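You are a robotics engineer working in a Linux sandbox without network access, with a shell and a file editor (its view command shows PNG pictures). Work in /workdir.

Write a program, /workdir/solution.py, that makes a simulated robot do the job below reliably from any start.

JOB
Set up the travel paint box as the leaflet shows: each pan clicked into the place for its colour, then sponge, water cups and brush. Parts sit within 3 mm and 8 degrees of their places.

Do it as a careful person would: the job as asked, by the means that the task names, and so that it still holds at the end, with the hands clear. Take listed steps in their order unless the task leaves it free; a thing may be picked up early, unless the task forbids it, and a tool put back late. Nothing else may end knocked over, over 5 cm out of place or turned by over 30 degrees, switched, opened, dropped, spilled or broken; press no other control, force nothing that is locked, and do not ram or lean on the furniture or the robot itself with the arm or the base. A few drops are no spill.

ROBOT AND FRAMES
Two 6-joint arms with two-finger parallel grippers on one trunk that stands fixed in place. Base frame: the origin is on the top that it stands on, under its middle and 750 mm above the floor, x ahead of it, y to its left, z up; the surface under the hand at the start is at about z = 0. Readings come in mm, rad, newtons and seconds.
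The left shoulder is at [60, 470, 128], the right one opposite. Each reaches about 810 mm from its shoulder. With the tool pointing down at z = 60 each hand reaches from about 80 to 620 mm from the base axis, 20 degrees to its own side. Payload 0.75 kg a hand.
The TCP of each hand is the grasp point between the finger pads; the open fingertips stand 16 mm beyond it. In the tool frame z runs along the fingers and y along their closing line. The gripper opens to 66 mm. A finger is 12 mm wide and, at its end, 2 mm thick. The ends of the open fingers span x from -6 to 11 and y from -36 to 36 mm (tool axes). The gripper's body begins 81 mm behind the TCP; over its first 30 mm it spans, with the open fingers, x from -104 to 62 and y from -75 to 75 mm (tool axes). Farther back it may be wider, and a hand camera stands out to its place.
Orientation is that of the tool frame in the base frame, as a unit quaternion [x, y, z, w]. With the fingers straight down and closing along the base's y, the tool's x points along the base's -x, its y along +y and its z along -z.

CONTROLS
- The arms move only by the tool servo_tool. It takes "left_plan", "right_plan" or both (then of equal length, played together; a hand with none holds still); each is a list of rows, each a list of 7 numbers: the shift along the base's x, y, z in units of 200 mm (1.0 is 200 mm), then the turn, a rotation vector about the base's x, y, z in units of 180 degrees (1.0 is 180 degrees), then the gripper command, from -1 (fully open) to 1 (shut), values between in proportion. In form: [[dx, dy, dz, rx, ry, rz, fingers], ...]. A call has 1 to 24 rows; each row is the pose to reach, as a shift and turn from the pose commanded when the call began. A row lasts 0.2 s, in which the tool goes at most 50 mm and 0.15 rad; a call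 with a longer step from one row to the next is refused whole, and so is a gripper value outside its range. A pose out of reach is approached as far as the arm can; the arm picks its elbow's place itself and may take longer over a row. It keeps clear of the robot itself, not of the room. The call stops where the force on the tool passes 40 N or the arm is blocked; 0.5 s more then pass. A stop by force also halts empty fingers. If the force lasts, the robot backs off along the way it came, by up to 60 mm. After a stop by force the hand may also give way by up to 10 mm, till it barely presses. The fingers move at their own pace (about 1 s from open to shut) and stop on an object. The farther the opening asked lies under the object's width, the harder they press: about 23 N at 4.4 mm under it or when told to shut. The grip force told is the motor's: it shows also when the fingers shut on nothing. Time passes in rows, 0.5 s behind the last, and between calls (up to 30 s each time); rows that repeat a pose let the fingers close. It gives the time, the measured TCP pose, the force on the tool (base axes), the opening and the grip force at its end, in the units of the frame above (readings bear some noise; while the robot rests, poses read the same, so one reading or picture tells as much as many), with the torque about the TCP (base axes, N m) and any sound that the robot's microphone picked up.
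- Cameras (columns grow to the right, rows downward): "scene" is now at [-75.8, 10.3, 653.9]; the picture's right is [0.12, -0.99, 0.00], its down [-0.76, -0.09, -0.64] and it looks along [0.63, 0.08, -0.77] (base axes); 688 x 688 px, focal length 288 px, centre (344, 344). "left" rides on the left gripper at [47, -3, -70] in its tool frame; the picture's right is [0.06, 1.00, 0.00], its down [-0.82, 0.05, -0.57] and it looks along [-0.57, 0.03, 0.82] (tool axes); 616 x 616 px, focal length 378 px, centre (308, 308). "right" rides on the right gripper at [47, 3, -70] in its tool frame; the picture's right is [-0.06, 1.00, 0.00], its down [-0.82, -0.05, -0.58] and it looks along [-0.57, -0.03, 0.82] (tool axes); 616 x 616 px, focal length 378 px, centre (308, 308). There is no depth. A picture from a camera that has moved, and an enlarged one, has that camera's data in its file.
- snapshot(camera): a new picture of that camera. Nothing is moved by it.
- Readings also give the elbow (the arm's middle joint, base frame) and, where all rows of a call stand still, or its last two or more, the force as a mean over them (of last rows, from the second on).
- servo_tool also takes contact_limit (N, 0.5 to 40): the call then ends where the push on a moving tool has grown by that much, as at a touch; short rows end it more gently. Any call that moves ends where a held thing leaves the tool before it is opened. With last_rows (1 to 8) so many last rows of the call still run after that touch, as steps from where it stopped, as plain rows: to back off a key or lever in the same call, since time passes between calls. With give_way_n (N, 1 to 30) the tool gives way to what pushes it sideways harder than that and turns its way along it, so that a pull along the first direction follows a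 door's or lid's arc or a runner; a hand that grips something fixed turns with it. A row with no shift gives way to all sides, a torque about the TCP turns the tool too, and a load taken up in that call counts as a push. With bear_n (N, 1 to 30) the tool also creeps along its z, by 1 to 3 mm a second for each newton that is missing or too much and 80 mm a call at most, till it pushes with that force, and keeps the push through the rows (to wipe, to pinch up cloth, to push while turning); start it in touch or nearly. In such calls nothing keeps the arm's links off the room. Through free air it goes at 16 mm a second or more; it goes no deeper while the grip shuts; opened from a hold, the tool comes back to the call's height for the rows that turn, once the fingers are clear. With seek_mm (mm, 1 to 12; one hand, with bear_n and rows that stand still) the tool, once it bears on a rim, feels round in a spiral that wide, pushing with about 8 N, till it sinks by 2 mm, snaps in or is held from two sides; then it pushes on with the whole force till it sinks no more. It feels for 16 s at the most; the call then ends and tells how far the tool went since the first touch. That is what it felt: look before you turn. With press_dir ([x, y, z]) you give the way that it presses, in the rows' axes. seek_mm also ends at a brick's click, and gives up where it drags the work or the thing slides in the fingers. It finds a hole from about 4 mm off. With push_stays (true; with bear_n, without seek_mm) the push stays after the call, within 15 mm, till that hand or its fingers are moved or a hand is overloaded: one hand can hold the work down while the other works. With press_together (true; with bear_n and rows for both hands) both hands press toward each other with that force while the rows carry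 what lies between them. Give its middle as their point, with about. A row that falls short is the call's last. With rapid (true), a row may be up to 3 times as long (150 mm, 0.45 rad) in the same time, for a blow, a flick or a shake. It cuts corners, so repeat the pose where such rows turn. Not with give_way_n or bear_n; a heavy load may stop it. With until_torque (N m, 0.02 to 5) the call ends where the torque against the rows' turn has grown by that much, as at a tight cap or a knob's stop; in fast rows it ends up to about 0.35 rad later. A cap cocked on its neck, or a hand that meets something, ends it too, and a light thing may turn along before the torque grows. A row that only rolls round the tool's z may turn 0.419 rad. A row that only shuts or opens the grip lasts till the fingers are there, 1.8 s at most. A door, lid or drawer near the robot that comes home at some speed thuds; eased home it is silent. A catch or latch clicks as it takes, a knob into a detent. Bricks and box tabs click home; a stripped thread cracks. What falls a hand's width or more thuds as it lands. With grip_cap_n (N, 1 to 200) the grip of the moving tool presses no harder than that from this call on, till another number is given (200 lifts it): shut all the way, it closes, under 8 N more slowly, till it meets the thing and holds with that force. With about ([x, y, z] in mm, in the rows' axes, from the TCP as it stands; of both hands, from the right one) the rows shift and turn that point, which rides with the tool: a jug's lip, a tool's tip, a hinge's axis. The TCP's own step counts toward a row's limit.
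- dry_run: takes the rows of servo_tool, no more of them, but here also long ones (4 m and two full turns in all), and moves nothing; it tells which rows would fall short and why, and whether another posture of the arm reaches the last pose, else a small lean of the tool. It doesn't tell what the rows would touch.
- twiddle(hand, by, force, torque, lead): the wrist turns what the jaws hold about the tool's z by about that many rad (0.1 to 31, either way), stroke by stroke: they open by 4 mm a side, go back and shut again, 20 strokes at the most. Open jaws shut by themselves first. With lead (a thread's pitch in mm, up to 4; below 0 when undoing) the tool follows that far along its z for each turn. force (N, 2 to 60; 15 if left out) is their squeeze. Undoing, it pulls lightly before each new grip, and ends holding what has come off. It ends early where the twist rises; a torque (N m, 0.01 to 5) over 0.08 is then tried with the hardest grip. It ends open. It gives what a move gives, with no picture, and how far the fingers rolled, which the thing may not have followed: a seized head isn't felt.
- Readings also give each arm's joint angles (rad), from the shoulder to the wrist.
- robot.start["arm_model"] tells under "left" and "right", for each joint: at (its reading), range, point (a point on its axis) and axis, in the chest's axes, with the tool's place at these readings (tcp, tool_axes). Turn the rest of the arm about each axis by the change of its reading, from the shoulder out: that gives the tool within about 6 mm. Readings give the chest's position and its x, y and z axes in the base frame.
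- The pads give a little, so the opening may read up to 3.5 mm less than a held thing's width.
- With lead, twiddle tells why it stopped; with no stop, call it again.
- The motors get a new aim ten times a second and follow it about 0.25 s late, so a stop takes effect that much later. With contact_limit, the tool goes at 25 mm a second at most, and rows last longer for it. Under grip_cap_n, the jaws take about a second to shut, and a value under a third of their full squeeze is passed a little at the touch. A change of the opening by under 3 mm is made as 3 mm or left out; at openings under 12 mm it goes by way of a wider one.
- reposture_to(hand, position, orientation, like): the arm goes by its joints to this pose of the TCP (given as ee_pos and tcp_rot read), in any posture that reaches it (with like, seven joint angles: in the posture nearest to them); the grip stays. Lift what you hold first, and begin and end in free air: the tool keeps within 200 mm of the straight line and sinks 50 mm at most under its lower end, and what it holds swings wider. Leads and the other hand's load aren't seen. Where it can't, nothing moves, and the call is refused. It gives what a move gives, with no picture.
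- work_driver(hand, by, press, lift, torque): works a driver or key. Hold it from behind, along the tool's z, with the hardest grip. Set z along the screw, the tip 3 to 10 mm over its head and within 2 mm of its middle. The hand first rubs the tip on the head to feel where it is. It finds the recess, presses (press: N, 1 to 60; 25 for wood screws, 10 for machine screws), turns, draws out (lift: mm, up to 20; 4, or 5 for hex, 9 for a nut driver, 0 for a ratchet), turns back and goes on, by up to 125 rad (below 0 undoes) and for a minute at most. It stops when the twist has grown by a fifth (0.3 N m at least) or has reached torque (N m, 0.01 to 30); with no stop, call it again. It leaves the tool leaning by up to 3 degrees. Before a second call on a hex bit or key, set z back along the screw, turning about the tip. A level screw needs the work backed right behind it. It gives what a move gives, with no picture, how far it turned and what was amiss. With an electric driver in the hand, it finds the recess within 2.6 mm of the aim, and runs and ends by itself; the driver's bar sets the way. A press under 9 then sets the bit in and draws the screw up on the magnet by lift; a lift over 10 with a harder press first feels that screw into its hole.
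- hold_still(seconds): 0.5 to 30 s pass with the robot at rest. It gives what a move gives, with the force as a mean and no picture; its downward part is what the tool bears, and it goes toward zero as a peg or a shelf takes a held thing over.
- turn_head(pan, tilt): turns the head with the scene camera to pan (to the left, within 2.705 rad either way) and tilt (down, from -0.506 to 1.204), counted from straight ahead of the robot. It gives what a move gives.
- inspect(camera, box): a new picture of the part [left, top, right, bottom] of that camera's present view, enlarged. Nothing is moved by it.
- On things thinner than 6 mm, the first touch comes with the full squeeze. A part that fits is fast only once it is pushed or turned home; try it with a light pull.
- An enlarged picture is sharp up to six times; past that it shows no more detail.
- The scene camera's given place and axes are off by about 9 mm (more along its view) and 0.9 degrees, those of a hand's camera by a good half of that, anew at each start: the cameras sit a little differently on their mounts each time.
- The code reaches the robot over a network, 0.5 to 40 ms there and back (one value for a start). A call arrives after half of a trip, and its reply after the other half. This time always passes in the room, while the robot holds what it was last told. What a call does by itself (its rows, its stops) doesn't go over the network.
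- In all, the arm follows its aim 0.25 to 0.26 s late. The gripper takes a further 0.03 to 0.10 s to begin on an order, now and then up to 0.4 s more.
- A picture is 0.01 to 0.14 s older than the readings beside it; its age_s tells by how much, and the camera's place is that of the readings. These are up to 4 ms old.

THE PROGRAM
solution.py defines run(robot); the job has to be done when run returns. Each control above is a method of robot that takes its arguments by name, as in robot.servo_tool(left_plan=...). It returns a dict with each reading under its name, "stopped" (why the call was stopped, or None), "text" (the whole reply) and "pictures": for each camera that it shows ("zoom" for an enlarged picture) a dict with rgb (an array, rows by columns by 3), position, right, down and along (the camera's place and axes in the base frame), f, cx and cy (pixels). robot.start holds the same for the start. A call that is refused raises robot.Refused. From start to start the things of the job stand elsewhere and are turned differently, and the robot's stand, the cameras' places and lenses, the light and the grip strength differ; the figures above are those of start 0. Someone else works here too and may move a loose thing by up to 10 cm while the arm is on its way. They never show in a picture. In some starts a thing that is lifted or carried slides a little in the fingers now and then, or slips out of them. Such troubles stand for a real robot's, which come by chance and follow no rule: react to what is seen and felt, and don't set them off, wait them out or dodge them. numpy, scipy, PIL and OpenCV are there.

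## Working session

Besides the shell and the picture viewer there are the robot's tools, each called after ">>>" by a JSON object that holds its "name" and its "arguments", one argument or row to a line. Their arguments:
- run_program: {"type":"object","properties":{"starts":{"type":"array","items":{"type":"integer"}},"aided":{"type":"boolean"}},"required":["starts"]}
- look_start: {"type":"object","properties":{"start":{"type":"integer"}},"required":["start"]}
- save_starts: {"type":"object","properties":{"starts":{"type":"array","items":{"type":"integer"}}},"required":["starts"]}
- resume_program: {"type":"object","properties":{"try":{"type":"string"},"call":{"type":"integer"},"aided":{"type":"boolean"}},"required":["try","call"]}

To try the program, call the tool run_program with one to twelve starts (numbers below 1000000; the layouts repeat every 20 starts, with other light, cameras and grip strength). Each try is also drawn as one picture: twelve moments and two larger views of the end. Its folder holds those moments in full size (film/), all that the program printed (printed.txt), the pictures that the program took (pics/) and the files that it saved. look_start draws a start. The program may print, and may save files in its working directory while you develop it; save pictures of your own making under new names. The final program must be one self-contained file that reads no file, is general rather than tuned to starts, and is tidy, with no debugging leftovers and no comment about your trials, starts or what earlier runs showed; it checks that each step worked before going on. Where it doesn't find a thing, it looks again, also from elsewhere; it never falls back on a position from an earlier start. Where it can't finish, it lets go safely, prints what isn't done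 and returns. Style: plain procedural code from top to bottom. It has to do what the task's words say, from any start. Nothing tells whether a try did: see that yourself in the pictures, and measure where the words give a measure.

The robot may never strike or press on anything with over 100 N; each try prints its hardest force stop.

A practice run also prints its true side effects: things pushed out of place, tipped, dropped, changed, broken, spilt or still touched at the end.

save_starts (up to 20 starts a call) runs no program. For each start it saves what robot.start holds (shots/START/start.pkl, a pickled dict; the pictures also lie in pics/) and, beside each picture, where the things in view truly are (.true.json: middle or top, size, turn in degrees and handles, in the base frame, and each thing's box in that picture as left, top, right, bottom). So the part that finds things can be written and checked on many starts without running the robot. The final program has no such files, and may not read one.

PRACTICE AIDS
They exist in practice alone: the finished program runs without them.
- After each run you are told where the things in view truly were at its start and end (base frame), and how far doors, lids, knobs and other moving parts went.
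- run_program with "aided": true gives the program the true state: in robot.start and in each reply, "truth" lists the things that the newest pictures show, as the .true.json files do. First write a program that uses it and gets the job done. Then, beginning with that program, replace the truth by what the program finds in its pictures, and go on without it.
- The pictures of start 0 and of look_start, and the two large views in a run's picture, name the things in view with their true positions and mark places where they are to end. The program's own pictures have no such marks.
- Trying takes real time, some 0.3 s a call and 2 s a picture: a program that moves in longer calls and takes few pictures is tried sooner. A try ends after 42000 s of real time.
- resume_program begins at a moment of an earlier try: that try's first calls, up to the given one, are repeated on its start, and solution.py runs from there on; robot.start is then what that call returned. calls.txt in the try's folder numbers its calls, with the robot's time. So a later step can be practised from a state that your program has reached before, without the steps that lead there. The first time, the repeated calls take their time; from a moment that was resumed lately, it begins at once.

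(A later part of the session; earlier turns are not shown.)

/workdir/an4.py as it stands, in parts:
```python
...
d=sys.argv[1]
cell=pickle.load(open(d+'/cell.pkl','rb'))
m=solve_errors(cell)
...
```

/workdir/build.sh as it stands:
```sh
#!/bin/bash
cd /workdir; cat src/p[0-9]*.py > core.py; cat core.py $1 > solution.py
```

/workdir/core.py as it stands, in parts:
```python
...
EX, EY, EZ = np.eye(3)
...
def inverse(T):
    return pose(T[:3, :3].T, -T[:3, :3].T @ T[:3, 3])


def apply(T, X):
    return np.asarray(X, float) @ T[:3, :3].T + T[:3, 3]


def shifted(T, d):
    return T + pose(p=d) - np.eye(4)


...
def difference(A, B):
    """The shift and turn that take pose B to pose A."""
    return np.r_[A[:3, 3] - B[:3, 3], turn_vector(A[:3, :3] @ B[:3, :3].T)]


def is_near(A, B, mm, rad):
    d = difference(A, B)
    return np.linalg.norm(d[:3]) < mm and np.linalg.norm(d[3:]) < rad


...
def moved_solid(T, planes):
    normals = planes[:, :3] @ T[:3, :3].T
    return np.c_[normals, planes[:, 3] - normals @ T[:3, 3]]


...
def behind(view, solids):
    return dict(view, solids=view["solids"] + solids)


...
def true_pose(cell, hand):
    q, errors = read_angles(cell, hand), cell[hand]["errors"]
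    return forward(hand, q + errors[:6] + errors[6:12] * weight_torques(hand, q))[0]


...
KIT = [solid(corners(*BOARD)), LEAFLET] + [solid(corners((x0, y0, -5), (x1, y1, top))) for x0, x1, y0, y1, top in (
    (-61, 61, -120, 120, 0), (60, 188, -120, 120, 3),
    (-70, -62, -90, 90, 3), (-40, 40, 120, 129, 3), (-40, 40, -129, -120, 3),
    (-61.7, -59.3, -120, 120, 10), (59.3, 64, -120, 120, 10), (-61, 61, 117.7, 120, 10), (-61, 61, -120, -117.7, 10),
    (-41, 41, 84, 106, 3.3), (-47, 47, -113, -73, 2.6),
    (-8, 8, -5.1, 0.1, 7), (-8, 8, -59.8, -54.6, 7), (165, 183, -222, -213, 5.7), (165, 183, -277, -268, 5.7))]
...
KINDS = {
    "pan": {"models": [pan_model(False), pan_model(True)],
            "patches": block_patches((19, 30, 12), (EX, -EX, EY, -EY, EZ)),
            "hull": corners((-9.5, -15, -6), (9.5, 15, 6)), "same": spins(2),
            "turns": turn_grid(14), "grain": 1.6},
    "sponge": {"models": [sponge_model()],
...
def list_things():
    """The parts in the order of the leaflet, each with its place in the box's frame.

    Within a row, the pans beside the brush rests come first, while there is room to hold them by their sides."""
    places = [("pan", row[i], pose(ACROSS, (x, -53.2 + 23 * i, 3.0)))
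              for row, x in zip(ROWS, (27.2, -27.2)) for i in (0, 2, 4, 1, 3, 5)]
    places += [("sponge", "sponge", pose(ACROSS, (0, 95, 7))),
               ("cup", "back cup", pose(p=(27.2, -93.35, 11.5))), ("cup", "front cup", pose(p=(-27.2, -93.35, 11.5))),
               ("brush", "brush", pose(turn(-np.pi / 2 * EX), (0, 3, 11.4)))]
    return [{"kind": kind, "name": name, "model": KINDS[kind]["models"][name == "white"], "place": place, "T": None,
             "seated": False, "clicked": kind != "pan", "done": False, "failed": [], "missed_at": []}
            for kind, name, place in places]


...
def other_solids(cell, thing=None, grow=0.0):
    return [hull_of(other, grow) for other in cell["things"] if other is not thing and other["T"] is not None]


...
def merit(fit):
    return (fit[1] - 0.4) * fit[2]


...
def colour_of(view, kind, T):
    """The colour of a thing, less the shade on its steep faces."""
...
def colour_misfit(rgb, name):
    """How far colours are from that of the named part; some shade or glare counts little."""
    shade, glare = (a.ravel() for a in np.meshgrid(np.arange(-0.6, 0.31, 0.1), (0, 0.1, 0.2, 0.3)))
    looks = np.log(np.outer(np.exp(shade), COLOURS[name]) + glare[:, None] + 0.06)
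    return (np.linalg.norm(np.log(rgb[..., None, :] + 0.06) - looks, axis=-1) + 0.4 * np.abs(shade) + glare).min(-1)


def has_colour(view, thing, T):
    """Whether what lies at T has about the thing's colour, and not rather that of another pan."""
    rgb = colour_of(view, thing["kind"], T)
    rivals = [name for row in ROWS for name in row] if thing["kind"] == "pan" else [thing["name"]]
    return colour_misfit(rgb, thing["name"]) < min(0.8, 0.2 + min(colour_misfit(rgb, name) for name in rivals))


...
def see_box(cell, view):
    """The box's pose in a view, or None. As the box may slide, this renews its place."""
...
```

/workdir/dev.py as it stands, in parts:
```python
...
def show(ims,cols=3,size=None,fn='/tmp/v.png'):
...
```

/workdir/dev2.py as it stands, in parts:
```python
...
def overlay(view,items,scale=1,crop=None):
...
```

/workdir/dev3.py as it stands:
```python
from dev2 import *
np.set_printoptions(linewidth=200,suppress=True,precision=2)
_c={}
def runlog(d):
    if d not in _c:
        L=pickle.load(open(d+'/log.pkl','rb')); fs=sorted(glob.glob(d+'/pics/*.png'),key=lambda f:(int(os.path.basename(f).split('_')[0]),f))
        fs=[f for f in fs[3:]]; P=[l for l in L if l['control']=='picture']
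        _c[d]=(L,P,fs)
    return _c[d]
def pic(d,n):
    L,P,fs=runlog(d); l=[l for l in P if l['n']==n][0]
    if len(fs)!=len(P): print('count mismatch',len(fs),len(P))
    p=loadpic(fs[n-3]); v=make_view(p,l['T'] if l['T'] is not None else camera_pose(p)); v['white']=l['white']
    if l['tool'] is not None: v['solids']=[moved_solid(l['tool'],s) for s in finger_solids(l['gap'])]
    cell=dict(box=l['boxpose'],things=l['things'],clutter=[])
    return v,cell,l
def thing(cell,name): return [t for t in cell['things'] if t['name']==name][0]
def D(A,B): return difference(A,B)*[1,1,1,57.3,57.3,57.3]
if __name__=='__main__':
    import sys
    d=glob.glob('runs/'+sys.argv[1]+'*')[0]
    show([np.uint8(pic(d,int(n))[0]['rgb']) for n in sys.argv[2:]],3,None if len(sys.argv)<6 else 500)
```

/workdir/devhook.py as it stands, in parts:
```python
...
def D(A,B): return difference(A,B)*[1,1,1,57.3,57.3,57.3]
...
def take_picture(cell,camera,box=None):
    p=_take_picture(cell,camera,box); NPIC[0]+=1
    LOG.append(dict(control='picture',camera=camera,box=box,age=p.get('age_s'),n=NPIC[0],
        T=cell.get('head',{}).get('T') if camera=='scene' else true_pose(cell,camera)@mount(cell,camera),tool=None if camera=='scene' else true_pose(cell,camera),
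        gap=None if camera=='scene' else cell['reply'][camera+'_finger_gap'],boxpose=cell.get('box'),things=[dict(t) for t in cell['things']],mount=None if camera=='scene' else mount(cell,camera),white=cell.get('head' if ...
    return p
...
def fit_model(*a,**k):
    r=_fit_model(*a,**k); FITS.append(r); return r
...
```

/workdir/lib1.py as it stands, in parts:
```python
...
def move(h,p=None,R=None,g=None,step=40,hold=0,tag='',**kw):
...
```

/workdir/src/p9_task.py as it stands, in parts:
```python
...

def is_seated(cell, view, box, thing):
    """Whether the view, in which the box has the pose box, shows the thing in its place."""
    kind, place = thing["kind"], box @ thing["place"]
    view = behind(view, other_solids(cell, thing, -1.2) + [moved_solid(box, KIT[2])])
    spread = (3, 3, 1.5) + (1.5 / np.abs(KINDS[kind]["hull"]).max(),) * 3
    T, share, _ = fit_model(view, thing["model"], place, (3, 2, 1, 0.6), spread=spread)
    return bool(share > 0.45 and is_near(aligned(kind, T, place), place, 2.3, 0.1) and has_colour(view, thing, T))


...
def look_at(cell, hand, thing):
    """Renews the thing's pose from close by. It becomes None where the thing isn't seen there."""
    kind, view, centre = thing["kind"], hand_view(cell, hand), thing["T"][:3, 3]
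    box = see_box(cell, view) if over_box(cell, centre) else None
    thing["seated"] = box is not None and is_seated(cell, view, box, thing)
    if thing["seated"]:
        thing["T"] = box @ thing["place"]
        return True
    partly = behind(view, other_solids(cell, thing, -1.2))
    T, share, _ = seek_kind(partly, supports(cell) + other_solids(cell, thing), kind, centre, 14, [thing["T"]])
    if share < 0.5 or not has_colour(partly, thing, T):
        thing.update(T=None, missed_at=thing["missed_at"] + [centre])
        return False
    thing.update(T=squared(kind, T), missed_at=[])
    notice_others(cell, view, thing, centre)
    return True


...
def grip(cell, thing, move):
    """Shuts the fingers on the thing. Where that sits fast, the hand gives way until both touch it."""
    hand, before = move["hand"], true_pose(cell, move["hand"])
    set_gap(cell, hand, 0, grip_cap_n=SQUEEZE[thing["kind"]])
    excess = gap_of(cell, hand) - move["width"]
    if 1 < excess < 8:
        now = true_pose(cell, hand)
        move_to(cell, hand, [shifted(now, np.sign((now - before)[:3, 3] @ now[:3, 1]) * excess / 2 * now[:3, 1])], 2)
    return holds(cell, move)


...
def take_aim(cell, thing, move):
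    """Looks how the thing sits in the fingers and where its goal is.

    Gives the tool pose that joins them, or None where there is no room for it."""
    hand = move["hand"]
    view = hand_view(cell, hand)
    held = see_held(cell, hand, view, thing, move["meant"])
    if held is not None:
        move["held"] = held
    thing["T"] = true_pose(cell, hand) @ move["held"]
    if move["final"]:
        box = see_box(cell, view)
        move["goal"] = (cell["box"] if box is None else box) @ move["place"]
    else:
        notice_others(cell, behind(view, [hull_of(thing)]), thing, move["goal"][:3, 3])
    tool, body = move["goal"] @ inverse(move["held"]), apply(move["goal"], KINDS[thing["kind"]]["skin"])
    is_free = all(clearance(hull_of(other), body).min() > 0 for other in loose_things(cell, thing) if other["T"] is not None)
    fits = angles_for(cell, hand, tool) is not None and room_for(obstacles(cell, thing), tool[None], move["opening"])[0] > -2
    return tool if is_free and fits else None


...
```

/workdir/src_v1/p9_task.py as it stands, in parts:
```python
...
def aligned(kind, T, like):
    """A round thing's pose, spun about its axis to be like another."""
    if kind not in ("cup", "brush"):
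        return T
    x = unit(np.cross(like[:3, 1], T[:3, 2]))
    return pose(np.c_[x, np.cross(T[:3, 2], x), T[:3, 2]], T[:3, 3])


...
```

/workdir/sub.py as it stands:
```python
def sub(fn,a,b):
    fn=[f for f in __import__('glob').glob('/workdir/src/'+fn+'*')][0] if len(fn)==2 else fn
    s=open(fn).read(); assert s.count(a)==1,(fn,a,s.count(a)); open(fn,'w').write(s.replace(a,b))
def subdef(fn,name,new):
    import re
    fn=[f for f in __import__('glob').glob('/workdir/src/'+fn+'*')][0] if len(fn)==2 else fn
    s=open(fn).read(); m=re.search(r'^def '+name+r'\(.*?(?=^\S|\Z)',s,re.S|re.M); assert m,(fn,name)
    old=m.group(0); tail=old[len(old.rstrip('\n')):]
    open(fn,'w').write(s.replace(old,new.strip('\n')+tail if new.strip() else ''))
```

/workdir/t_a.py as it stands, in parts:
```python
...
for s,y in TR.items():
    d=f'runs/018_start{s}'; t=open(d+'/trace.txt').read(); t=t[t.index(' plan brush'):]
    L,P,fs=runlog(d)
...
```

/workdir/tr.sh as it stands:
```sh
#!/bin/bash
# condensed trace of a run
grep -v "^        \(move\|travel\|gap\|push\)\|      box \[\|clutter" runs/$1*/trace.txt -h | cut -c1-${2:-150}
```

```bash
cd /workdir && cat t_br.py | head -60; for s in 42 44 46 47 48 49; do echo "#### $s"; awk '/ plan brush/{f=1} f' runs/018_start$s*/trace.txt | grep "brush\|held" | head -12 | cut -c1-150; done
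```

```text
from dev3 import *
d='runs/015_start25'
v,cell,l=pic(d,155); th=thing(cell,'brush'); M=KINDS['brush']['models'][0]
T,q,L=fit_model(v,M,th['T'],(4,3,2,1,.6,.5),spread=FREE)
eye=v['T'][:3,3]
for z in list(range(-71,-60,1))+list(range(-60,71,6)):
    c=apply(T,(0,0,z)); a=unit(np.cross(T[:3,2],c-eye)); s=np.arange(-7,7.01,.05)
    p=sample(v['rgb'],project(v,c+s[:,None]*a)).mean(1); g=np.abs(np.gradient(gaussian_filter1d(p,3)))
    e=[s[m][np.argmax(g[m])] for m in ((s<-2.2+2*(z>52)),(s>2.2-2*(z>52)))]
    print(z,'%.2f/%.2f'%((e[1]-e[0])/2,(e[1]+e[0])/2),end='  ')
print()
L,P,fs=runlog(d)
R={h:[] for h in SIDE}
prev={h:None for h in SIDE}
for i,l in enumerate(L):
    if l['control']!='servo_tool': continue
    a=l['args']; h='left' if 'left_plan' in a else 'right'; rows=np.array(a[h+'_plan'])
    if (h=='left' and i>254) or len(rows)<5 or np.abs(rows[-1]-rows[-3]).max()>0 or abs(l[h+'_wrist_force'][2])>4: continue
    A=l['aim'][h]; k=np.array((200,200,200,np.pi,np.pi,np.pi)); A0=pose(turn(-rows[-1][3:6]*np.pi)@A[:3,:3],A[:3,3]-rows[-1][:3]*200)
    Q=np.array([backward(h,nudged(A0,r[:6]*k)) for r in np.vstack([np.zeros(7),rows])])
    q=read_angles({'reply':l},h); dq=Q[-1]-Q[max(len(Q)-7,0)]
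    R[h].append((Q[-1]-q,np.sign(dq),np.abs(dq),weight_torques(h,q)[1],lag(h,q,np.sign(dq)),forward(h,q)[1]))
for h in SIDE:
    e,w,m,ld,lg,J=map(np.array,zip(*R[h])); print(h,len(e))
    for j in range(6):
        for s in (1,-1):
            k=(w[:,j]==s)&(m[:,j]>.006); r=(e-lg)[k,j]*1000
            if k.sum()>2: print('  j',j,s,'n',k.sum(),'resid mean %.1f sd %.1f'%(r.mean(),r.std()),'vs load',np.polyfit(ld[k],r,1) if j in(1,2) else '')
#### 42
 plan brush  cpu 0 call 429 t=890
    look pic 124 brush moved [-1.8 -0.1 -0.3  0.7  0.   0.2] at [ 463.1 -122.1   27.7] tilt 90 share 0.62 len 231 col 0.19
  PICK brush right w8 o15 tilt 10>10 final cost 3.4 gap 7.8
    held pic 125 [-0.6  0.1 -2.   0.  -0.1  0.1] share 0.78 len 142 gap 7.8
    held pic 126 [-0.9  0.1 -1.6  0.  -0.2  0.1] share 0.71 len 142 gap 7.8
    held pic 127 [-1.2 -0.  -1.8  0.1 -1.1  0.3] share 0.72 len 150 gap 7.8
      seated? brush True [ 0.1  1.2 -0.9  0.7  0.   0. ] share 0.72 len 230 col 0.25
    look pic 128 brush SEATED
== INSTALL brush True cpu 1 real 981
      seated? brush True [ 0.2 -0.4  0.3  0.5  0.   0.5] share 0.62 len 301 col 0.17
#### 44
 plan brush  cpu 0 call 448 t=975
    look pic 125 brush moved [-1.   1.6 -0.2  1.2  0.   0.1] at [ 465.1 -121.4   28.1] tilt 89 share 0.60 len 234 col 0.20
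  PICK brush right w8 o15 tilt 11>10 final cost 3.5 gap 7.5
    held pic 126 [ 0.  -0.  -1.   0.   0.1  0.3] share 0.74 len 127 gap 7.5
    held pic 127 [-0.9  0.  -0.4  0.   0.2  0.2] share 0.68 len 126 gap 7.5
      seated? brush True [ 0.6  1.1  0.2  1.2  0.  -0. ] share 0.63 len 229 col 0.18
    look pic 128 brush SEATED
== INSTALL brush True cpu 1 real 1069
      seated? brush True [0.8 1.6 0.1 0.7 0.  0.3] share 0.60 len 301 col 0.17
#### 46
 plan brush  cpu 0 call 449 t=971
    look pic 132 brush moved [-1.3  1.   0.3  1.  -0.   0.2] at [ 464.  -123.    28.5] tilt 89 share 0.63 len 233 col 0.16
  PICK brush right w8 o15 tilt 11>10 final cost 3.6 gap 7.6
    held pic 133 [ 1.2  0.  -1.9  0.   0.9  0. ] share 0.81 len 136 gap 7.6
    held pic 134 [-1.6  0.1  0.5  0.   0.6  0.1] share 0.74 len 139 gap 7.6
      seated? brush True [-0.4 -1.  -0.9  0.9 -0.  -0.1] share 0.73 len 232 col 0.22
    look pic 135 brush SEATED
== INSTALL brush True cpu 1 real 1062
      seated? brush False [ 0.7 -2.1 -1.1  0.8  0.   0.5] share 0.62 len 301 col 0.19
      seated? brush False [-0.4 -2.9 -0.3 -0.8  0.  -0.5] share 0.63 len 259 col 0.17
    look pic 137 brush moved [  -0.3   -2.4    0.3   -1.4 -180.     1.1] at [290.5  92.   29.7] tilt 91 share 0.63 len 258 col 0.17
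 plan brush  cpu 0 call 469 t=1008
#### 47
 plan brush  cpu 0 call 385 t=760
    look pic 114 brush moved [-1.9  1.1 -0.3 10.6 -0.9  9.1] at [ 469.7 -124.6   27.7] tilt 90 share 0.55 len 254 col 0.20
  PICK brush right w8 o15 tilt 10>10 final cost 3.8 gap 7.8
    held pic 115 [-1.   0.  -0.   0.   0.4  0.2] share 0.75 len 150 gap 7.8
    held pic 116 [-1.2  0.   0.3  0.   0.2  0.2] share 0.60 len 151 gap 7.8
      seated? brush False [ 0.3  2.6 -1.3  1.2  0.   0.1] share 0.61 len 229 col 0.29
    look pic 117 brush moved [ 0.1  2.  -1.2  1.   0.3 -0. ] at [296.6  93.6  29.1] tilt 89 share 0.61 len 228 col 0.29
      seated? brush True [ 0.4  0.4 -0.9 -1.1 -0.  -0.2] share 0.63 len 236 col 0.17
    look pic 118 brush SEATED
== INSTALL brush True cpu 2 real 870
      seated? brush True [0.5 1.  0.1 0.5 0.  0.4] share 0.53 len 301 col 0.22
#### 48
 plan brush  cpu 0 call 436 t=902
    look pic 124 brush moved [-0.8 -0.3  0.9  0.9  0.  -0.1] at [ 476.1 -214.1   28.8] tilt 89 share 0.66 len 264 col 0.19
  PICK brush right w8 o15 tilt 1>0 final cost 1.0 gap 8.0
    held pic 125 [ 1.7 -0.   0.5  0.  -0.2  0.2] share 0.75 len 197 gap 8.0
    held pic 126 [ 1.7 -0.   0.5  0.  -0.2  0.3] share 0.66 len 197 gap 8.0
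    held pic 127 [ 1.9 -0.1 -1.2  0.  -1.3  0.4] share 0.67 len 199 gap 8.0
      seated? brush True [ 0.1  0.5  0.   1.7  0.  -0. ] share 0.64 len 269 col 0.19
    look pic 128 brush SEATED
== INSTALL brush True cpu 1 real 979
      seated? brush True [ 0.7  1.3 -0.5  0.7  0.   0.2] share 0.61 len 301 col 0.18
#### 49
 plan brush  cpu 0 call 402 t=833
    look pic 113 brush moved [-0.4 -0.2 -0.1  0.7 -0.   0.1] at [ 465.3 -227.2   28.2] tilt 90 share 0.68 len 258 col 0.20
  PICK brush right w8 o15 tilt 0>0 final cost 0.9 gap 7.7
    held pic 114 [-1.   0.  -2.   0.  -0.1  0.1] share 0.79 len 185 gap 7.7
    held pic 115 [-1.  -0.  -1.6  0.  -0.3  0.2] share 0.73 len 186 gap 7.7
      seated? brush True [ 0.4  0.6 -0.1  1.2 -0.   0.1] share 0.70 len 257 col 0.19
    look pic 116 brush SEATED
== INSTALL brush True cpu 1 real 889
      seated? brush True [ 0.7  0.8 -0.1  0.5 -0.   0.3] share 0.48 len 301 col 0.17
```

View /workdir/runs/018_start46/film.png

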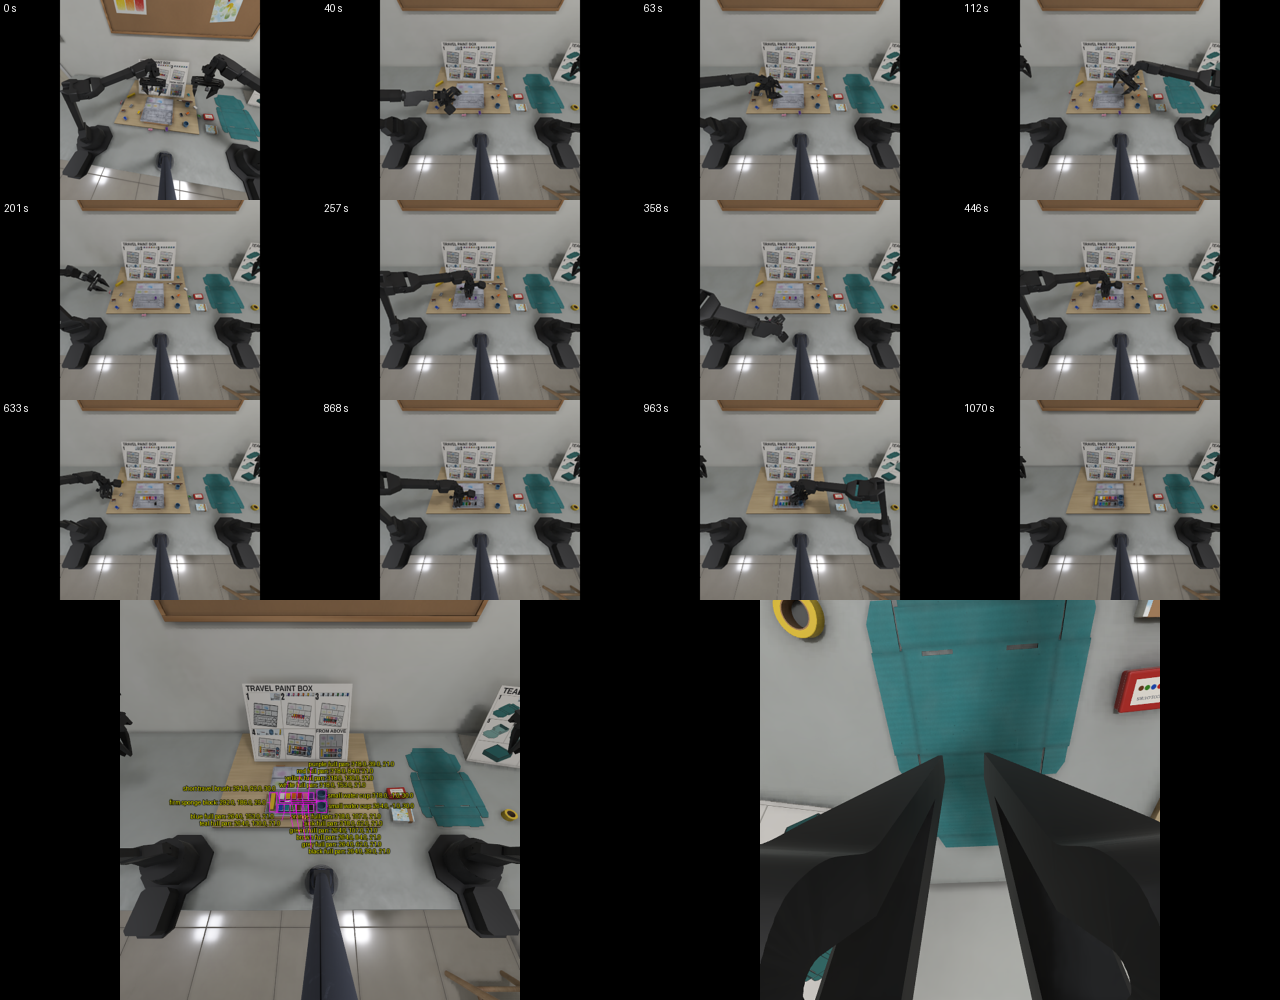

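```bash
cd /workdir && export OMP_NUM_THREADS=1 OPENBLAS_NUM_THREADS=1 && ./build.sh devhook.py && python - <<'E'
import json,glob
for s in range(20):
    for f in glob.glob(f'shots/{s}/pics/*scene*.true.json'):
        d=json.load(open(f)); d=d if isinstance(d,list) else d.get('things',d)
        for t in d:
            if 'brush' in t['name']: print(s,{k:v for k,v in t.items() if k not in('box',)})
E
cat > t_br2.py <<'E'
from dev3 import *
import re,sys
TRUTH={42:-1.2,44:.9,46:-2.5,47:.5,48:1.4,49:.5}
def brush_pics(d):
    t=open(d+'/trace.txt').read(); t=t[t.index(' plan brush'):]; t=t[:t.index('== INSTALL')]
    looks=[int(x) for x in re.findall(r'look pic (\d+) brush',t)]; held=[int(x) for x in re.findall(r'held pic (\d+)',t)]
    return looks[0],held,[n for n in looks if n>held[-1]][0]
def tools(d,a,b):
    """true tool poses at grip and at release"""
    L,P,fs=runlog(d); cell=pickle.load(open(d+'/cell.pkl','rb'))
    ia=[i for i,l in enumerate(L) if l.get('n')==a][0]; ib=[i for i,l in enumerate(L) if l.get('n')==b][0]; h=L[ib]['camera']
    seq=[l for l in L[ia:ib] if l['control']=='servo_tool']
    shut=[i for i,l in enumerate(seq) if l[h+'_finger_gap']<10]
    return [true_pose(dict(cell,reply=seq[i]),h) for i in (shut[0],shut[-1])]
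if __name__=='__main__':
  for s in TRUTH:
    d=f'runs/018_start{s}'; pre,held,post=brush_pics(d); G,R=tools(d,pre,post)
    v,cell,l=pic(d,post); th=thing(cell,'brush'); B0=cell['box']; box=see_box(cell,v); P=box@th['place']
    true=shifted(P,TRUTH[s]*box[:3,1]); H=inverse(R)@true
    vb=behind(v,other_solids(cell,th,-1.2)+[moved_solid(box,KIT[2])])
    out=[]
    for dz in (0,.3,.6):
      for tp in (.02,.003):
        T,q,Ln=fit_model(vb,th['model'],shifted(P,dz*EZ),(3,2,1,.6),spread=(3,3,.1,tp,.02,.02)); out.append('%.1f(%.2f)'%(D(T,P)[1]-TRUTH[s],q))
    v0,c0,l0=pic(d,pre); T0=thing(pic(d,held[0])[1],'brush')['T']
    print(s,'post err',*out,' held true',H[:3,3],'dead reck',(inverse(G)@T0)[:3,3],'T0',T0[:3,3])
E
timeout 500 python t_br2.py
```

```text
0 {'name': 'short travel brush', 'centre': [466.0, -122.0, 28.0], 'size': [142.0, 9.0, 9.0], 'yaw': -90.0, 'tilt': 9, 'foot_top_z': [23.0, 33.0]}
1 {'name': 'short travel brush', 'centre': [466.0, -72.0, 28.0], 'size': [142.0, 9.0, 9.0], 'yaw': -90.0, 'tilt': 9, 'foot_top_z': [23.0, 33.0]}
2 {'name': 'short travel brush', 'centre': [466.0, -122.0, 28.0], 'size': [142.0, 9.0, 9.0], 'yaw': -90.0, 'tilt': 9, 'foot_top_z': [23.0, 33.0]}
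3 {'name': 'short travel brush', 'centre': [466.0, -122.0, 28.0], 'size': [142.0, 9.0, 9.0], 'yaw': -90.0, 'tilt': 9, 'foot_top_z': [23.0, 33.0]}
4 {'name': 'short travel brush', 'centre': [466.0, -122.0, 28.0], 'size': [142.0, 9.0, 9.0], 'yaw': -90.0, 'tilt': 9, 'foot_top_z': [23.0, 33.0]}
5 {'name': 'short travel brush', 'centre': [466.0, -122.0, 28.0], 'size': [142.0, 9.0, 9.0], 'yaw': -90.0, 'tilt': 9, 'foot_top_z': [23.0, 33.0]}
6 {'name': 'short travel brush', 'centre': [466.0, -122.0, 28.0], 'size': [142.0, 9.0, 9.0], 'yaw': -90.0, 'tilt': 9, 'foot_top_z': [23.0, 33.0]}
7 {'name': 'short travel brush', 'centre': [466.0, -122.0, 28.0], 'size': [142.0, 9.0, 9.0], 'yaw': -90.0, 'tilt': 9, 'foot_top_z': [23.0, 33.0]}
8 {'name': 'short travel brush', 'centre': [467.0, -222.0, 28.0], 'size': [142.0, 9.0, 9.0], 'yaw': -90.0, 'tilt': 9, 'foot_top_z': [23.0, 33.0]}
9 {'name': 'short travel brush', 'centre': [466.0, -222.0, 28.0], 'size': [142.0, 9.0, 9.0], 'yaw': -90.0, 'tilt': 9, 'foot_top_z': [23.0, 33.0]}
10 {'name': 'short travel brush', 'centre': [466.0, -122.0, 28.0], 'size': [142.0, 9.0, 9.0], 'yaw': -90.0, 'tilt': 9, 'foot_top_z': [23.0, 33.0]}
11 {'name': 'short travel brush', 'centre': [466.0, -122.0, 28.0], 'size': [142.0, 9.0, 9.0], 'yaw': -90.0, 'tilt': 9, 'foot_top_z': [23.0, 33.0]}
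12 {'name': 'short travel brush', 'centre': [467.0, -222.0, 28.0], 'size': [142.0, 9.0, 9.0], 'yaw': -90.0, 'tilt': 9, 'foot_top_z': [23.0, 33.0]}
13 {'name': 'short travel brush', 'centre': [466.0, -122.0, 28.0], 'size': [142.0, 9.0, 9.0], 'yaw': -90.0, 'tilt': 9, 'foot_top_z': [23.0, 33.0]}
14 {'name': 'short travel brush', 'centre': [467.0, -222.0, 28.0], 'size': [142.0, 9.0, 9.0], 'yaw': -90.0, 'tilt': 9, 'foot_top_z': [23.0, 33.0]}
15 {'name': 'short travel brush', 'centre': [466.0, -122.0, 28.0], 'size': [142.0, 9.0, 9.0], 'yaw': -90.0, 'tilt': 9, 'foot_top_z': [23.0, 33.0]}
16 {'name': 'short travel brush', 'centre': [466.0, -222.0, 28.0], 'size': [142.0, 9.0, 9.0], 'yaw': -90.0, 'tilt': 9, 'foot_top_z': [23.0, 33.0]}
17 {'name': 'short travel brush', 'centre': [466.0, -122.0, 28.0], 'size': [142.0, 9.0, 9.0], 'yaw': -90.0, 'tilt': 9, 'foot_top_z': [23.0, 33.0]}
18 {'name': 'short travel brush', 'centre': [466.0, -122.0, 28.0], 'size': [142.0, 9.0, 9.0], 'yaw': -90.0, 'tilt': 9, 'foot_top_z': [23.0, 33.0]}
19 {'name': 'short travel brush', 'centre': [466.0, -122.0, 28.0], 'size': [142.0, 9.0, 9.0], 'yaw': -90.0, 'tilt': 9, 'foot_top_z': [23.0, 33.0]}
42 post err 1.7(0.69) 1.9(0.69) 1.4(0.68) 1.5(0.68) 1.1(0.67) 1.0(0.67)  held true [-38.03  -0.12  17.95] dead reck [-37.73   0.18  19.25] T0 [ 463.12 -122.11   27.68]
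44 post err 1.3(0.63) 1.8(0.62) 0.8(0.62) 1.3(0.61) 0.0(0.63) 0.9(0.61)  held true [-38.22   0.74  20.77] dead reck [-34.03   1.04  45.46] T0 [ 465.05 -121.4    28.12]
46 post err 0.8(0.72) 0.9(0.71) 0.6(0.70) 0.7(0.70) 0.3(0.69) 0.3(0.69)  held true [-36.88  -0.51  19.77] dead reck [-37.1    0.58  19.97] T0 [ 463.98 -122.99   28.54]
47 post err 0.9(0.56) 1.5(0.54) 0.7(0.57) 1.0(0.54) 0.3(0.56) 0.7(0.55)  held true [-38.52   0.2   21.17] dead reck [-39.12   1.3   21.79] T0 [ 469.72 -124.58   27.7 ]
48 post err -0.3(0.63) 0.4(0.63) -0.8(0.63) 0.2(0.62) -0.9(0.63) -0.1(0.61)  held true [-27.12   0.18  12.74] dead reck [-26.35   0.07  13.97] T0 [ 476.12 -214.14   28.77]
49 post err 0.1(0.70) 1.0(0.67) 0.1(0.69) 0.7(0.66) 0.1(0.69) 0.2(0.67)  held true [-29.63   0.35  12.38] dead reck [-29.37  -0.09  12.23] T0 [ 465.3  -227.16   28.15]
```

```bash
cd /workdir && export OMP_NUM_THREADS=1 OPENBLAS_NUM_THREADS=1 && cat > t_br3.py <<'E'
from t_br2 import *
def headview(d,n):
    L,P,fs=runlog(d)
    l=[l for l in P if l['n']==n][0]; ns=[n]
    while any(k['n']==ns[-1]+1 and k['camera']=='scene' and k['box'] is not None for k in P): ns.append(ns[-1]+1)
    return ns
for s in TRUTH:
    d=f'runs/018_start{s}'; pre,held,post=brush_pics(d); L,P,fs=runlog(d)
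    for n in [l['n'] for l in P if l['n']>=post][:4]:
        v,cell,l=pic(d,n); th=thing(cell,'brush')
        box=see_box(cell,v)
        if box is None: print(s,n,'nobox'); continue
        P0=shifted(box@th['place'],.5*EZ)
        vb=behind(v,other_solids(cell,th,-1.2)+[moved_solid(box,KIT[2])])
        out=[]
        for dy in range(-12,13,4):
            T,q,Ln=fit_model(vb,th['model'],shifted(P0,dy*P0[:3,2]),(3,2,1,.6),spread=(3,3,.15,.02,.02,.02)); out.append('%5.1f(%.2f,%2.0f)'%(D(T,P0)[1]-TRUTH[s],q,merit((T,q,Ln))))
        print(s,n,l['camera'][:1],*out)
E
timeout 500 python t_br3.py
```

```text
42 128 r  -9.7(0.53,31)  -2.9(0.64,58)   0.2(0.68,65)   1.3(0.67,62)   1.4(0.67,62)   7.6(0.54,30)  12.1(0.49,20)
42 129 s -10.3(0.45,16)  -4.6(0.46,19)   0.7(0.62,65)   0.8(0.62,65)   4.8(0.54,42)   8.1(0.50,31)  12.0(0.45,15)
44 128 r -12.3(0.50,25)  -7.3(0.53,30)  -3.3(0.59,44)   0.1(0.63,52)   1.0(0.61,47)   6.8(0.51,24)  10.0(0.50,22)
44 129 s -11.7(0.45,16)  -6.2(0.44,11)   0.2(0.54,41)   0.7(0.60,61)   0.8(0.61,63)   6.3(0.51,33)  10.3(0.48,24)
46 135 r  -8.6(0.56,40)  -2.3(0.68,67)  -0.6(0.70,69)   0.4(0.70,69)   5.7(0.58,39)   9.1(0.52,26)  14.6(0.45,11)
46 136 s  -8.7(0.47,21)  -1.7(0.49,27)   0.1(0.60,59)   0.2(0.60,60)   7.3(0.52,35)   9.1(0.48,23)  12.7(0.45,14)
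46 137 l -10.3(0.49,23)  -6.7(0.52,31)  -0.3(0.63,59)  -0.3(0.63,60)   6.4(0.63,55)   7.6(0.63,53)  12.7(0.58,40)
46 138 l  -7.5(0.64,65)  -2.2(0.73,89)  -0.4(0.77,100)  -0.1(0.77,100)   6.2(0.61,57)   9.0(0.57,45)  12.3(0.53,34)
47 117 r -11.7(0.46,14)  -7.0(0.48,19)  -0.3(0.58,40)   0.5(0.56,36)   0.9(0.56,36)   6.6(0.44,10)  10.7(0.43, 7)
47 118 l -12.4(0.48,21)  -9.3(0.51,28)  -3.8(0.56,38)   0.2(0.59,45)   0.2(0.59,45)   8.0(0.60,44)  10.6(0.59,42)
47 119 s -11.6(0.35,-14)  -5.2(0.37,-9)   0.1(0.51,33)   0.4(0.53,38)   0.5(0.54,41)   7.6(0.43,10)  11.1(0.38,-6)
48 128 r -13.1(0.49,23)  -6.8(0.50,27)  -2.5(0.59,52)  -0.9(0.63,62)  -0.4(0.62,59)   6.0(0.51,29)  10.1(0.45,13)
48 129 s -12.0(0.44,13)  -9.7(0.44,13)  -0.6(0.55,46)  -0.1(0.61,62)  -0.0(0.61,62)   7.0(0.49,28)   7.3(0.48,25)
49 116 r -12.4(0.51,28)  -5.6(0.53,35)  -2.0(0.65,65)   0.1(0.69,74)   0.1(0.69,74)   6.5(0.53,33)   9.7(0.48,19)
49 117 s -13.2(0.31,-28)  -5.8(0.31,-26)   0.3(0.47,23)   0.3(0.48,23)   2.0(0.44,12)   6.7(0.37,-8)  10.7(0.36,-13)
```

```bash
cd /workdir && export OMP_NUM_THREADS=1 OPENBLAS_NUM_THREADS=1 && cat > t_br4.py <<'E'
from t_br2 import *
for s in TRUTH:
    d=f'runs/018_start{s}'; pre,held,post=brush_pics(d); L,P,fs=runlog(d)
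    for n in range(pre-3,pre):
        v,cell,l=pic(d,n); th=thing(cell,'brush')
        box=see_box(cell,v)
        if box is None: print(s,n,'nobox'); continue
        P0=shifted(box@th['place'],.5*EZ)
        vb=behind(v,other_solids(cell,th,-1.2)+[moved_solid(box,KIT[2])])
        T,q,Ln=max((fit_model(vb,th['model'],shifted(P0,dy*P0[:3,2]),(3,2,1,.6),spread=(3,3,.15,.02,.02,.02)) for dy in range(-12,13,4)),key=merit)
        print(s,n,l['camera'][:1],D(T,P0),'%.2f %.0f'%(q,Ln),'col %.2f'%colour_misfit(colour_of(vb,'brush',T),'brush'))
ims=[]
for s,n in ((47,118),(49,117),(46,137)):
    d=f'runs/018_start{s}'; v,cell,l=pic(d,n); th=thing(cell,'brush'); box=see_box(cell,v); P0=shifted(box@th['place'],.5*EZ+TRUTH[s]*EY)
    im=overlay(v,[],2,(P0[:3,3],80)); ims.append(cv2.resize(im,(640,640)))
show(ims,3)
E
timeout 500 python t_br4.py
```

```text
42 121 r [ 0.08 -8.    0.07  0.    0.    0.  ] 0.00 0 col 0.95
42 122 r [ 1.98 -4.49  0.01 -0.04 -0.    0.46] 0.57 15 col 1.02
42 123 s [ 0.55  1.32 -0.   -0.08 -0.04  0.13] 0.24 300 col 0.51
44 122 r [  0.04 -12.     0.02   0.     0.     0.  ] 0.00 0 col 0.43
44 123 r [ 3.12 12.26  0.02 -0.55  0.13 -0.06] 0.49 96 col 0.48
44 124 s [-1.98 13.22 -0.04  0.27 -0.06 -0.29] 0.33 301 col 0.70
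46 129 r [ -0.09 -12.     0.08   0.     0.     0.  ] 0.00 0 col 0.57
46 130 r [-2.05  7.74 -0.05  0.05 -0.   -0.09] 0.56 36 col 0.47
46 131 s [-1.06  7.98  0.02  0.92 -0.04 -1.28] 0.21 301 col 0.55
47 111 r [  0.72 -11.34   0.1    0.23  -0.01  -1.04] 0.21 124 col 0.45
47 112 r [ 1.4  12.86 -0.04  0.5  -0.   -0.24] 0.22 205 col 0.55
47 113 s [ -0.99 -12.3   -0.01   1.06  -0.07  -1.55] 0.20 301 col 0.43
48 121 r [-1.98 -7.83 -0.02  0.11  0.04 -0.2 ] 0.45 33 col 0.65
48 122 r [-0.91  7.63 -0.01  0.16  0.03  0.17] 0.36 131 col 0.42
48 123 s [-2.12 14.09 -0.01  0.27 -0.11 -0.42] 0.30 301 col 0.58
49 110 r [ 3.32 -7.94 -0.01  0.01 -0.01  0.02] 0.51 39 col 0.51
49 111 r [-1.44 12.73 -0.02 -0.18  0.01  0.21] 0.45 103 col 0.41
49 112 s [-2.04 14.28 -0.    0.3  -0.04 -0.43] 0.23 300 col 0.53
```

View /tmp/v.png

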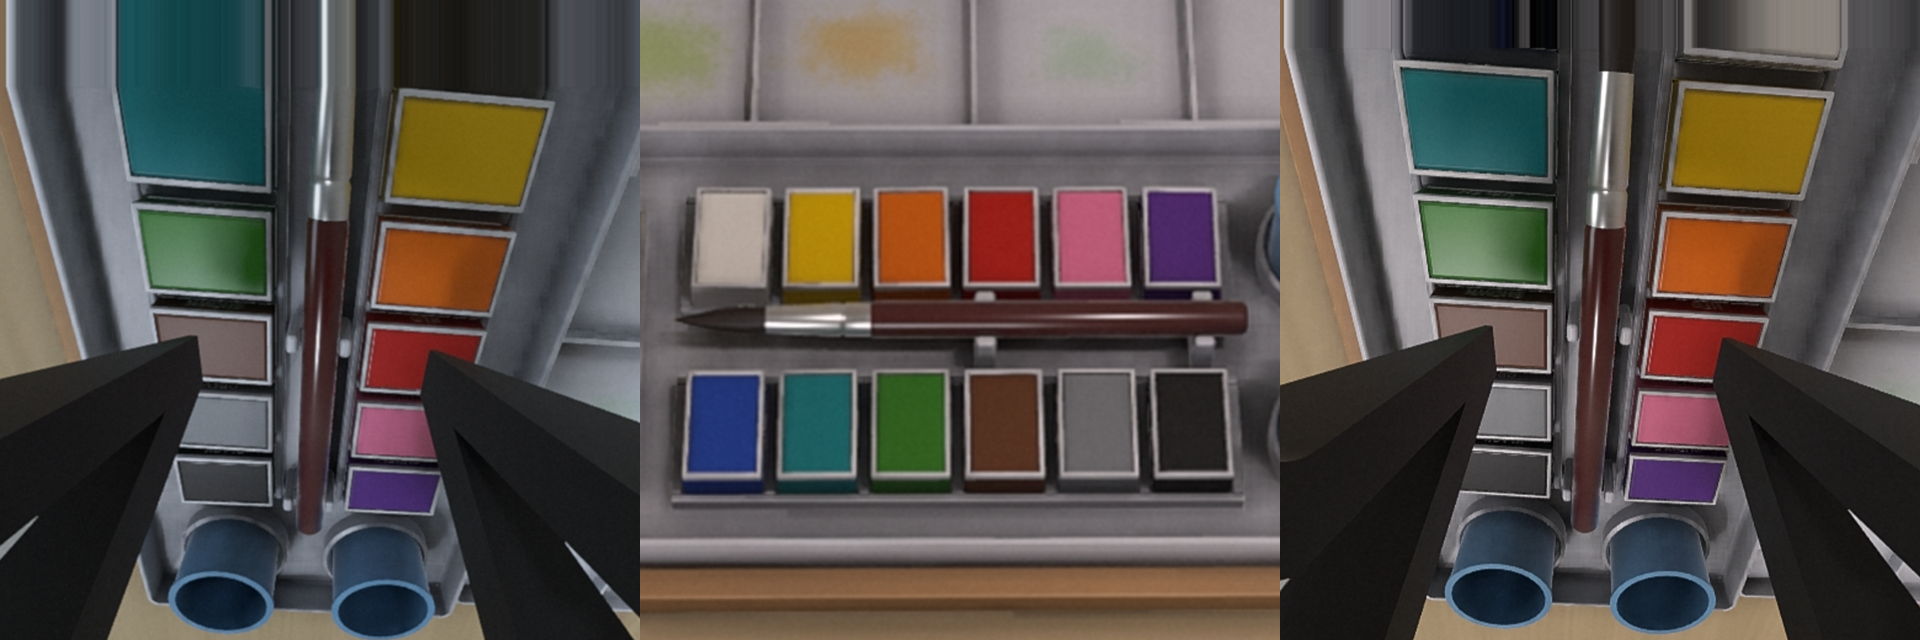

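```bash
cd /workdir && export OMP_NUM_THREADS=1 OPENBLAS_NUM_THREADS=1 && cp -r src src_v2 && python - <<'E'
from sub import *
sub('p6','(0, 3, 11.4)','(0, 3, 11.8)')
subdef('p9','is_seated','''
def see_placed(cell, view, box, thing):
    """The thing's pose where the view, in which the box has the pose box, shows it at about its place; else None.

    The brush alone is free to lie far off lengthwise, while its rests set its height."""
    kind, place = thing["kind"], box @ thing["place"]
    view = behind(view, other_solids(cell, thing, -1.2) + [moved_solid(box, KIT[2])])
    rise, shifts = (0.15, range(-12, 13, 4)) if kind == "brush" else (1.5, [0])
    spread = (3, 3, rise) + (1.5 / np.abs(KINDS[kind]["hull"]).max(),) * 3
    fits = [fit_model(view, thing["model"], shifted(place, d * place[:3, 2]), (3, 2, 1, 0.6), spread=spread) for d in shifts]
    T, share, _ = max(fits, key=lambda fit: merit(fit) - np.linalg.norm(difference(fit[0], place)))
    return aligned(kind, T, place) if share > 0.42 and has_colour(view, thing, T) else None


def is_seated(cell, view, box, thing):
    T = see_placed(cell, view, box, thing)
    return T is not None and is_near(T, box @ thing["place"], 2.5, 0.1)
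''')
sub('p9','''    thing["seated"] = box is not None and is_seated(cell, view, box, thing)
    if thing["seated"]:
        thing["T"] = box @ thing["place"]
        return True
''','''    T = None if box is None else see_placed(cell, view, box, thing)
    thing["seated"] = T is not None and is_near(T, box @ thing["place"], 1.7 if kind == "brush" else 2.3, 0.1)
    if thing["seated"] or T is not None and kind == "brush":
        thing["T"] = box @ thing["place"] if thing["seated"] else T
        return True
''')
sub('p9','''    if held is not None:
        move["held"] = held
''','''    if held is not None and (thing["kind"] != "brush" or not is_near(held, move["held"], 3.2, 0.04)):
        move["held"] = held
''')
sub('p9','''    hand, before = move["hand"], true_pose(cell, move["hand"])
''','''    hand, before = move["hand"], true_pose(cell, move["hand"])
    move["held"] = shifted(move["held"], apply(inverse(before), move["tool"][:3, 3]) * (1, 0, 1))
''')
E
grep -n '"tool"\]\|move\["held"\]' src/p9_task.py
```

```text
195:    move["held"] = shifted(move["held"], apply(inverse(before), move["tool"][:3, 3]) * (1, 0, 1))
207:        hand, tool = move["hand"], move["tool"]
214:        if move["hand"] == hand and is_near(move["tool"], tool, 15, 0.4):
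215:            tool = move["tool"]
233:    if held is not None and (thing["kind"] != "brush" or not is_near(held, move["held"], 3.2, 0.04)):
234:        move["held"] = held
235:    thing["T"] = true_pose(cell, hand) @ move["held"]
241:    tool, body = move["goal"] @ inverse(move["held"]), apply(move["goal"], KINDS[thing["kind"]]["skin"])
252:    if not travel(cell, hand, above(move["goal"] @ inverse(move["held"]), 30), thing, move["held"]):
260:            miss = difference(true_pose(cell, hand) @ move["held"], move["goal"])[:3]
275:    costs = tool_costs(cell, goals @ inverse(move["held"]), move["opening"], obstacles(cell, thing), 0.5)
283:    move.update(meant=move["held"], place=inverse(cell["box"]) @ move["goal"], opening=move["width"] + 6)
291:            travel(cell, hand, above(move["tool"], 30), thing, move["held"])
292:            move_to(cell, hand, [above(move["tool"], 7), move["tool"]], 3)
295:    thing["T"] = true_pose(cell, hand) @ move["held"]
```

```bash
cd /workdir && awk '/ plan brush/{f=1} f' runs/018_start44*/trace.txt | head -24 | cut -c1-150; echo; grep -h "gap 0 ->" runs/018*/trace.txt | awk '{printf "%s/%s ",$4,$5}' | fold -w 200; echo; ./tr.sh 018_start42 | grep -A28 "plan teal" | head -50
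```

```text
 plan brush  cpu 0 call 448 t=975
        travel right True [-0.6  0.8  0.9  0.3 -0.2 -0.1]
    look pic 125 brush moved [-1.   1.6 -0.2  1.2  0.   0.1] at [ 465.1 -121.4   28.1] tilt 89 share 0.60 len 234 col 0.20
        gap 15.5 -> 16.8 0.0
        move True [-0.2 -1.1 -0.7 -0.  -0.   0.2] F [1.  0.2 1.3] z 42
        gap 0 -> 10.5 15.7
        move True [ 1.  -0.1  0.2  0.2 -0.1 -0.2] F [ 5.1  4.6 -0.7] z 40
        move True [ 0.9 -1.2  0.  -0.2 -0.1 -0.1] F [-0.6 -0.7 -2.9] z 67
  PICK brush right w8 o15 tilt 11>10 final cost 3.5 gap 7.5
        travel right True [-3.2  1.1 -0.8 -0.1 -0.   0.2]
    held pic 126 [ 0.  -0.  -1.   0.   0.1  0.3] share 0.74 len 127 gap 7.5
      box [-1.5 -1.3  0.  -0.7 -0.1 -0.2] share 0.73 len 1331
        move True [-1.3  0.2  0.5  0.1 -0.1  0.4] F [1.3 1.2 1.8] z 53
    held pic 127 [-0.9  0.  -0.4  0.   0.2  0.2] share 0.68 len 126 gap 7.5
      box [-0.1  0.4  0.5 -0.4 -0.1  0.1] share 0.69 len 1071
        move True [ 0.7  0.8  1.6  0.2  0.1 -0. ] F [0.5 0.8 8.4] z 42
        gap 14.5 -> 14.5 0.0
        move True [ 0.5 -0.4 -0.8 -0.   0.2 -0.2] F [-0.6 -1.4 -2.2] z 76
      box [ 0.   0.   0.4 -0.2 -0.  -0. ] share 0.68 len 1525
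      seated? brush True [ 0.6  1.1  0.2  1.2  0.  -0. ] share 0.63 len 229 col 0.18
    look pic 128 brush SEATED
== INSTALL brush True cpu 1 real 1069
        travel right True [ 0.8 -2.1 -1.4  0.1  0.1 -0.2]
      box [ 0.4  0.4 -0.6 -0.1 -0.4 -0.1] share 0.68 len 3502

18.1/18.4 29.2/18.0 29.2/18.2 29.2/17.8 18.1/18.3 29.2/18.1 18.1/18.5 29.2/17.6 11.2/15.5 29.2/18.3 18.1/18.2 18.1/18.0 29.2/17.7 29.2/16.9 29.2/18.6 29.2/17.7 29.2/17.8 12.8/5.7 32.5/7.6 33.1/8.4 7.8
/19.5 18.0/15.4 18.2/15.4 29.2/15.8 29.2/16.0 11.0/15.9 29.0/15.7 29.2/14.9 29.0/16.2 18.0/15.5 18.0/15.9 18.0/15.5 18.0/16.2 29.2/15.5 29.2/15.4 29.2/15.6 29.0/16.3 29.2/15.8 29.2/15.4 12.8/9.4 33.2/
8.7 33.5/9.2 10.5/15.7 18.0/15.4 29.2/15.8 18.0/15.6 29.2/15.9 29.2/15.9 29.2/16.0 29.2/15.3 29.2/16.3 29.2/15.9 29.2/15.5 18.0/15.6 18.4/15.4 29.2/15.9 29.2/15.5 18.4/16.0 29.2/15.8 29.2/15.6 12.2/7.
4 33.5/7.7 33.1/9.0 7.6/22.7 18.1/16.5 18.1/16.2 29.1/16.1 29.1/16.6 29.1/16.6 29.1/16.1 29.1/16.1 18.1/16.1 18.1/16.3 29.1/16.6 29.1/16.5 29.1/15.9 29.1/15.9 29.1/16.9 13.1/5.3 32.5/6.9 33.0/7.5 7.8/
18.3 18.1/17.0 18.1/17.6 29.1/17.9 29.1/16.5 18.1/17.4 29.1/17.6 29.1/17.5 18.1/17.4 18.1/17.2 29.1/16.6 29.1/17.8 29.1/17.8 29.1/17.2 16.1/4.6 15.6/7.4 12.7/5.5 33.2/8.8 33.2/7.6 8.0/14.5 18.2/16.3 1
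1.2/15.6 29.0/16.2 18.2/15.6 18.2/16.0 29.0/15.2 29.0/15.8 29.0/16.0 18.2/15.2 18.2/15.6 18.2/15.8 29.0/15.6 29.0/15.2 29.0/15.5 12.2/5.6 33.6/5.3 33.2/9.4 7.7/21.4 
 plan teal  cpu 0 call 279 t=608
    look pic 84 teal moved [-0.4  0.9 -0.8 -0.1 -2.5 -0.1] at [ 367.4 -150.3   18.3] tilt 2 share 0.98 len 182 col 0.09
  PICK teal right w30 o43 tilt 18>20 final cost 5.0 gap 29.2
    held pic 85 [-0.1  0.  -0.6 -0.3 -1.9  0.4] share 0.90 len 145 gap 29.2
    held pic 86 [-0.1 -0.  -0.6 -0.1 -2.   0.3] share 0.93 len 145 gap 29.2
      seated? teal False [-0.1  0.6  1.7  8.5  0.7  0.9] share 0.92 len 183 col 0.19
    look pic 87 teal moved [  -0.1   -1.5   -1.    -0.7   -0.5 -179. ] at [259.9 129.1  23.2] tilt 1 share 0.77 len 183 col 0.21
      seated? teal False [ 0.   0.8  1.9 11.6  0.1  1.2] share 0.74 len 203 col 0.25
    look pic 88 teal moved [   0.6   -0.4   -1.6 -179.5   -5.1    0.1] at [260.4 128.7  21.7] tilt 179 share 0.75 len 106 col 0.12
  CLICK teal False
 plan teal  cpu 8 call 300 t=653
      seated? teal True [-0.1  0.1  1.2 -0.2  0.6  1. ] share 0.83 len 155 col 0.23
    look pic 89 teal SEATED
      seated? teal False [-0.   0.9  2.  12.1 -0.2  1.2] share 0.80 len 238 col 0.16
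    look pic 90 teal moved [ 0.2  0.8  2.1 12.1  0.   1.2] at [259.8 130.5  23.7] tilt 12 share 0.81 len 119 col 0.16
  PICK teal left w30 o43 tilt 12>0 final cost 0.5 gap 29.2
    held pic 91 [ 0.4 -0.1 -0.8  0.1 -0.8 -0.1] share 0.87 len 210 gap 29.2
    held pic 92 [ 0.6 -0.  -1.   0.2  0.  -0. ] share 0.90 len 210 gap 29.2
      !! call 313 t=684 stopped None heard snap
      seated? teal True [ 0.2 -0.1 -0.5  1.3  0.3 -0.4] share 0.87 len 208 col 0.25
    look pic 93 teal SEATED
== INSTALL teal True cpu 13 real 763
 plan grey  cpu 0 call 316 t=687
    look pic 94 grey moved [ 0.9 -1.6 -0.   0.7 -0.7 -0.5] at [413.9 349.   19. ] tilt 1 share 0.86 len 239 col 0.05
  PICK grey left w30 o43 tilt 1>0 final cost 0.1 gap 29.2
    held pic 95 [-0.3 -0.1 -0.5 -0.1 -0.6  0. ] share 0.81 len 210 gap 29.2
    held pic 96 [-0.1 -0.2 -0.8 -0.  -0.1  0.1] share 0.92 len 198 gap 29.2
      seated? grey True [ 0.5  0.   0.4  0.3 -0.3  0.5] share 0.87 len 210 col 0.02
    look pic 97 grey SEATED
      seated? grey True [ 0.5 -0.   0.3  0.6 -0.1  0.6] share 0.88 len 168 col 0.05
    look pic 98 grey SEATED
      !! call 334 t=715 stopped None heard snap
  CLICK grey True
== INSTALL grey True cpu 2 real 795
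 plan green  cpu 0 call 335 t=718
    look pic 99 green moved [ 0.4  2.2 -1.1  1.5 -2.   0.2] at [ 202.7 -210.1   18.5] tilt 2 share 0.96 len 183 col 0.10
  PICK green right w30 o43 tilt 18>20 final cost 3.6 gap 29.2
    held pic 100 [ 0.8 -0.   0.1 -0.2  0.6  0.1] share 0.94 len 151 gap 29.2
    held pic 101 [ 0.4 -0.   0.6  0.  -1.9  0.2] share 0.93 len 149 gap 29.2
```

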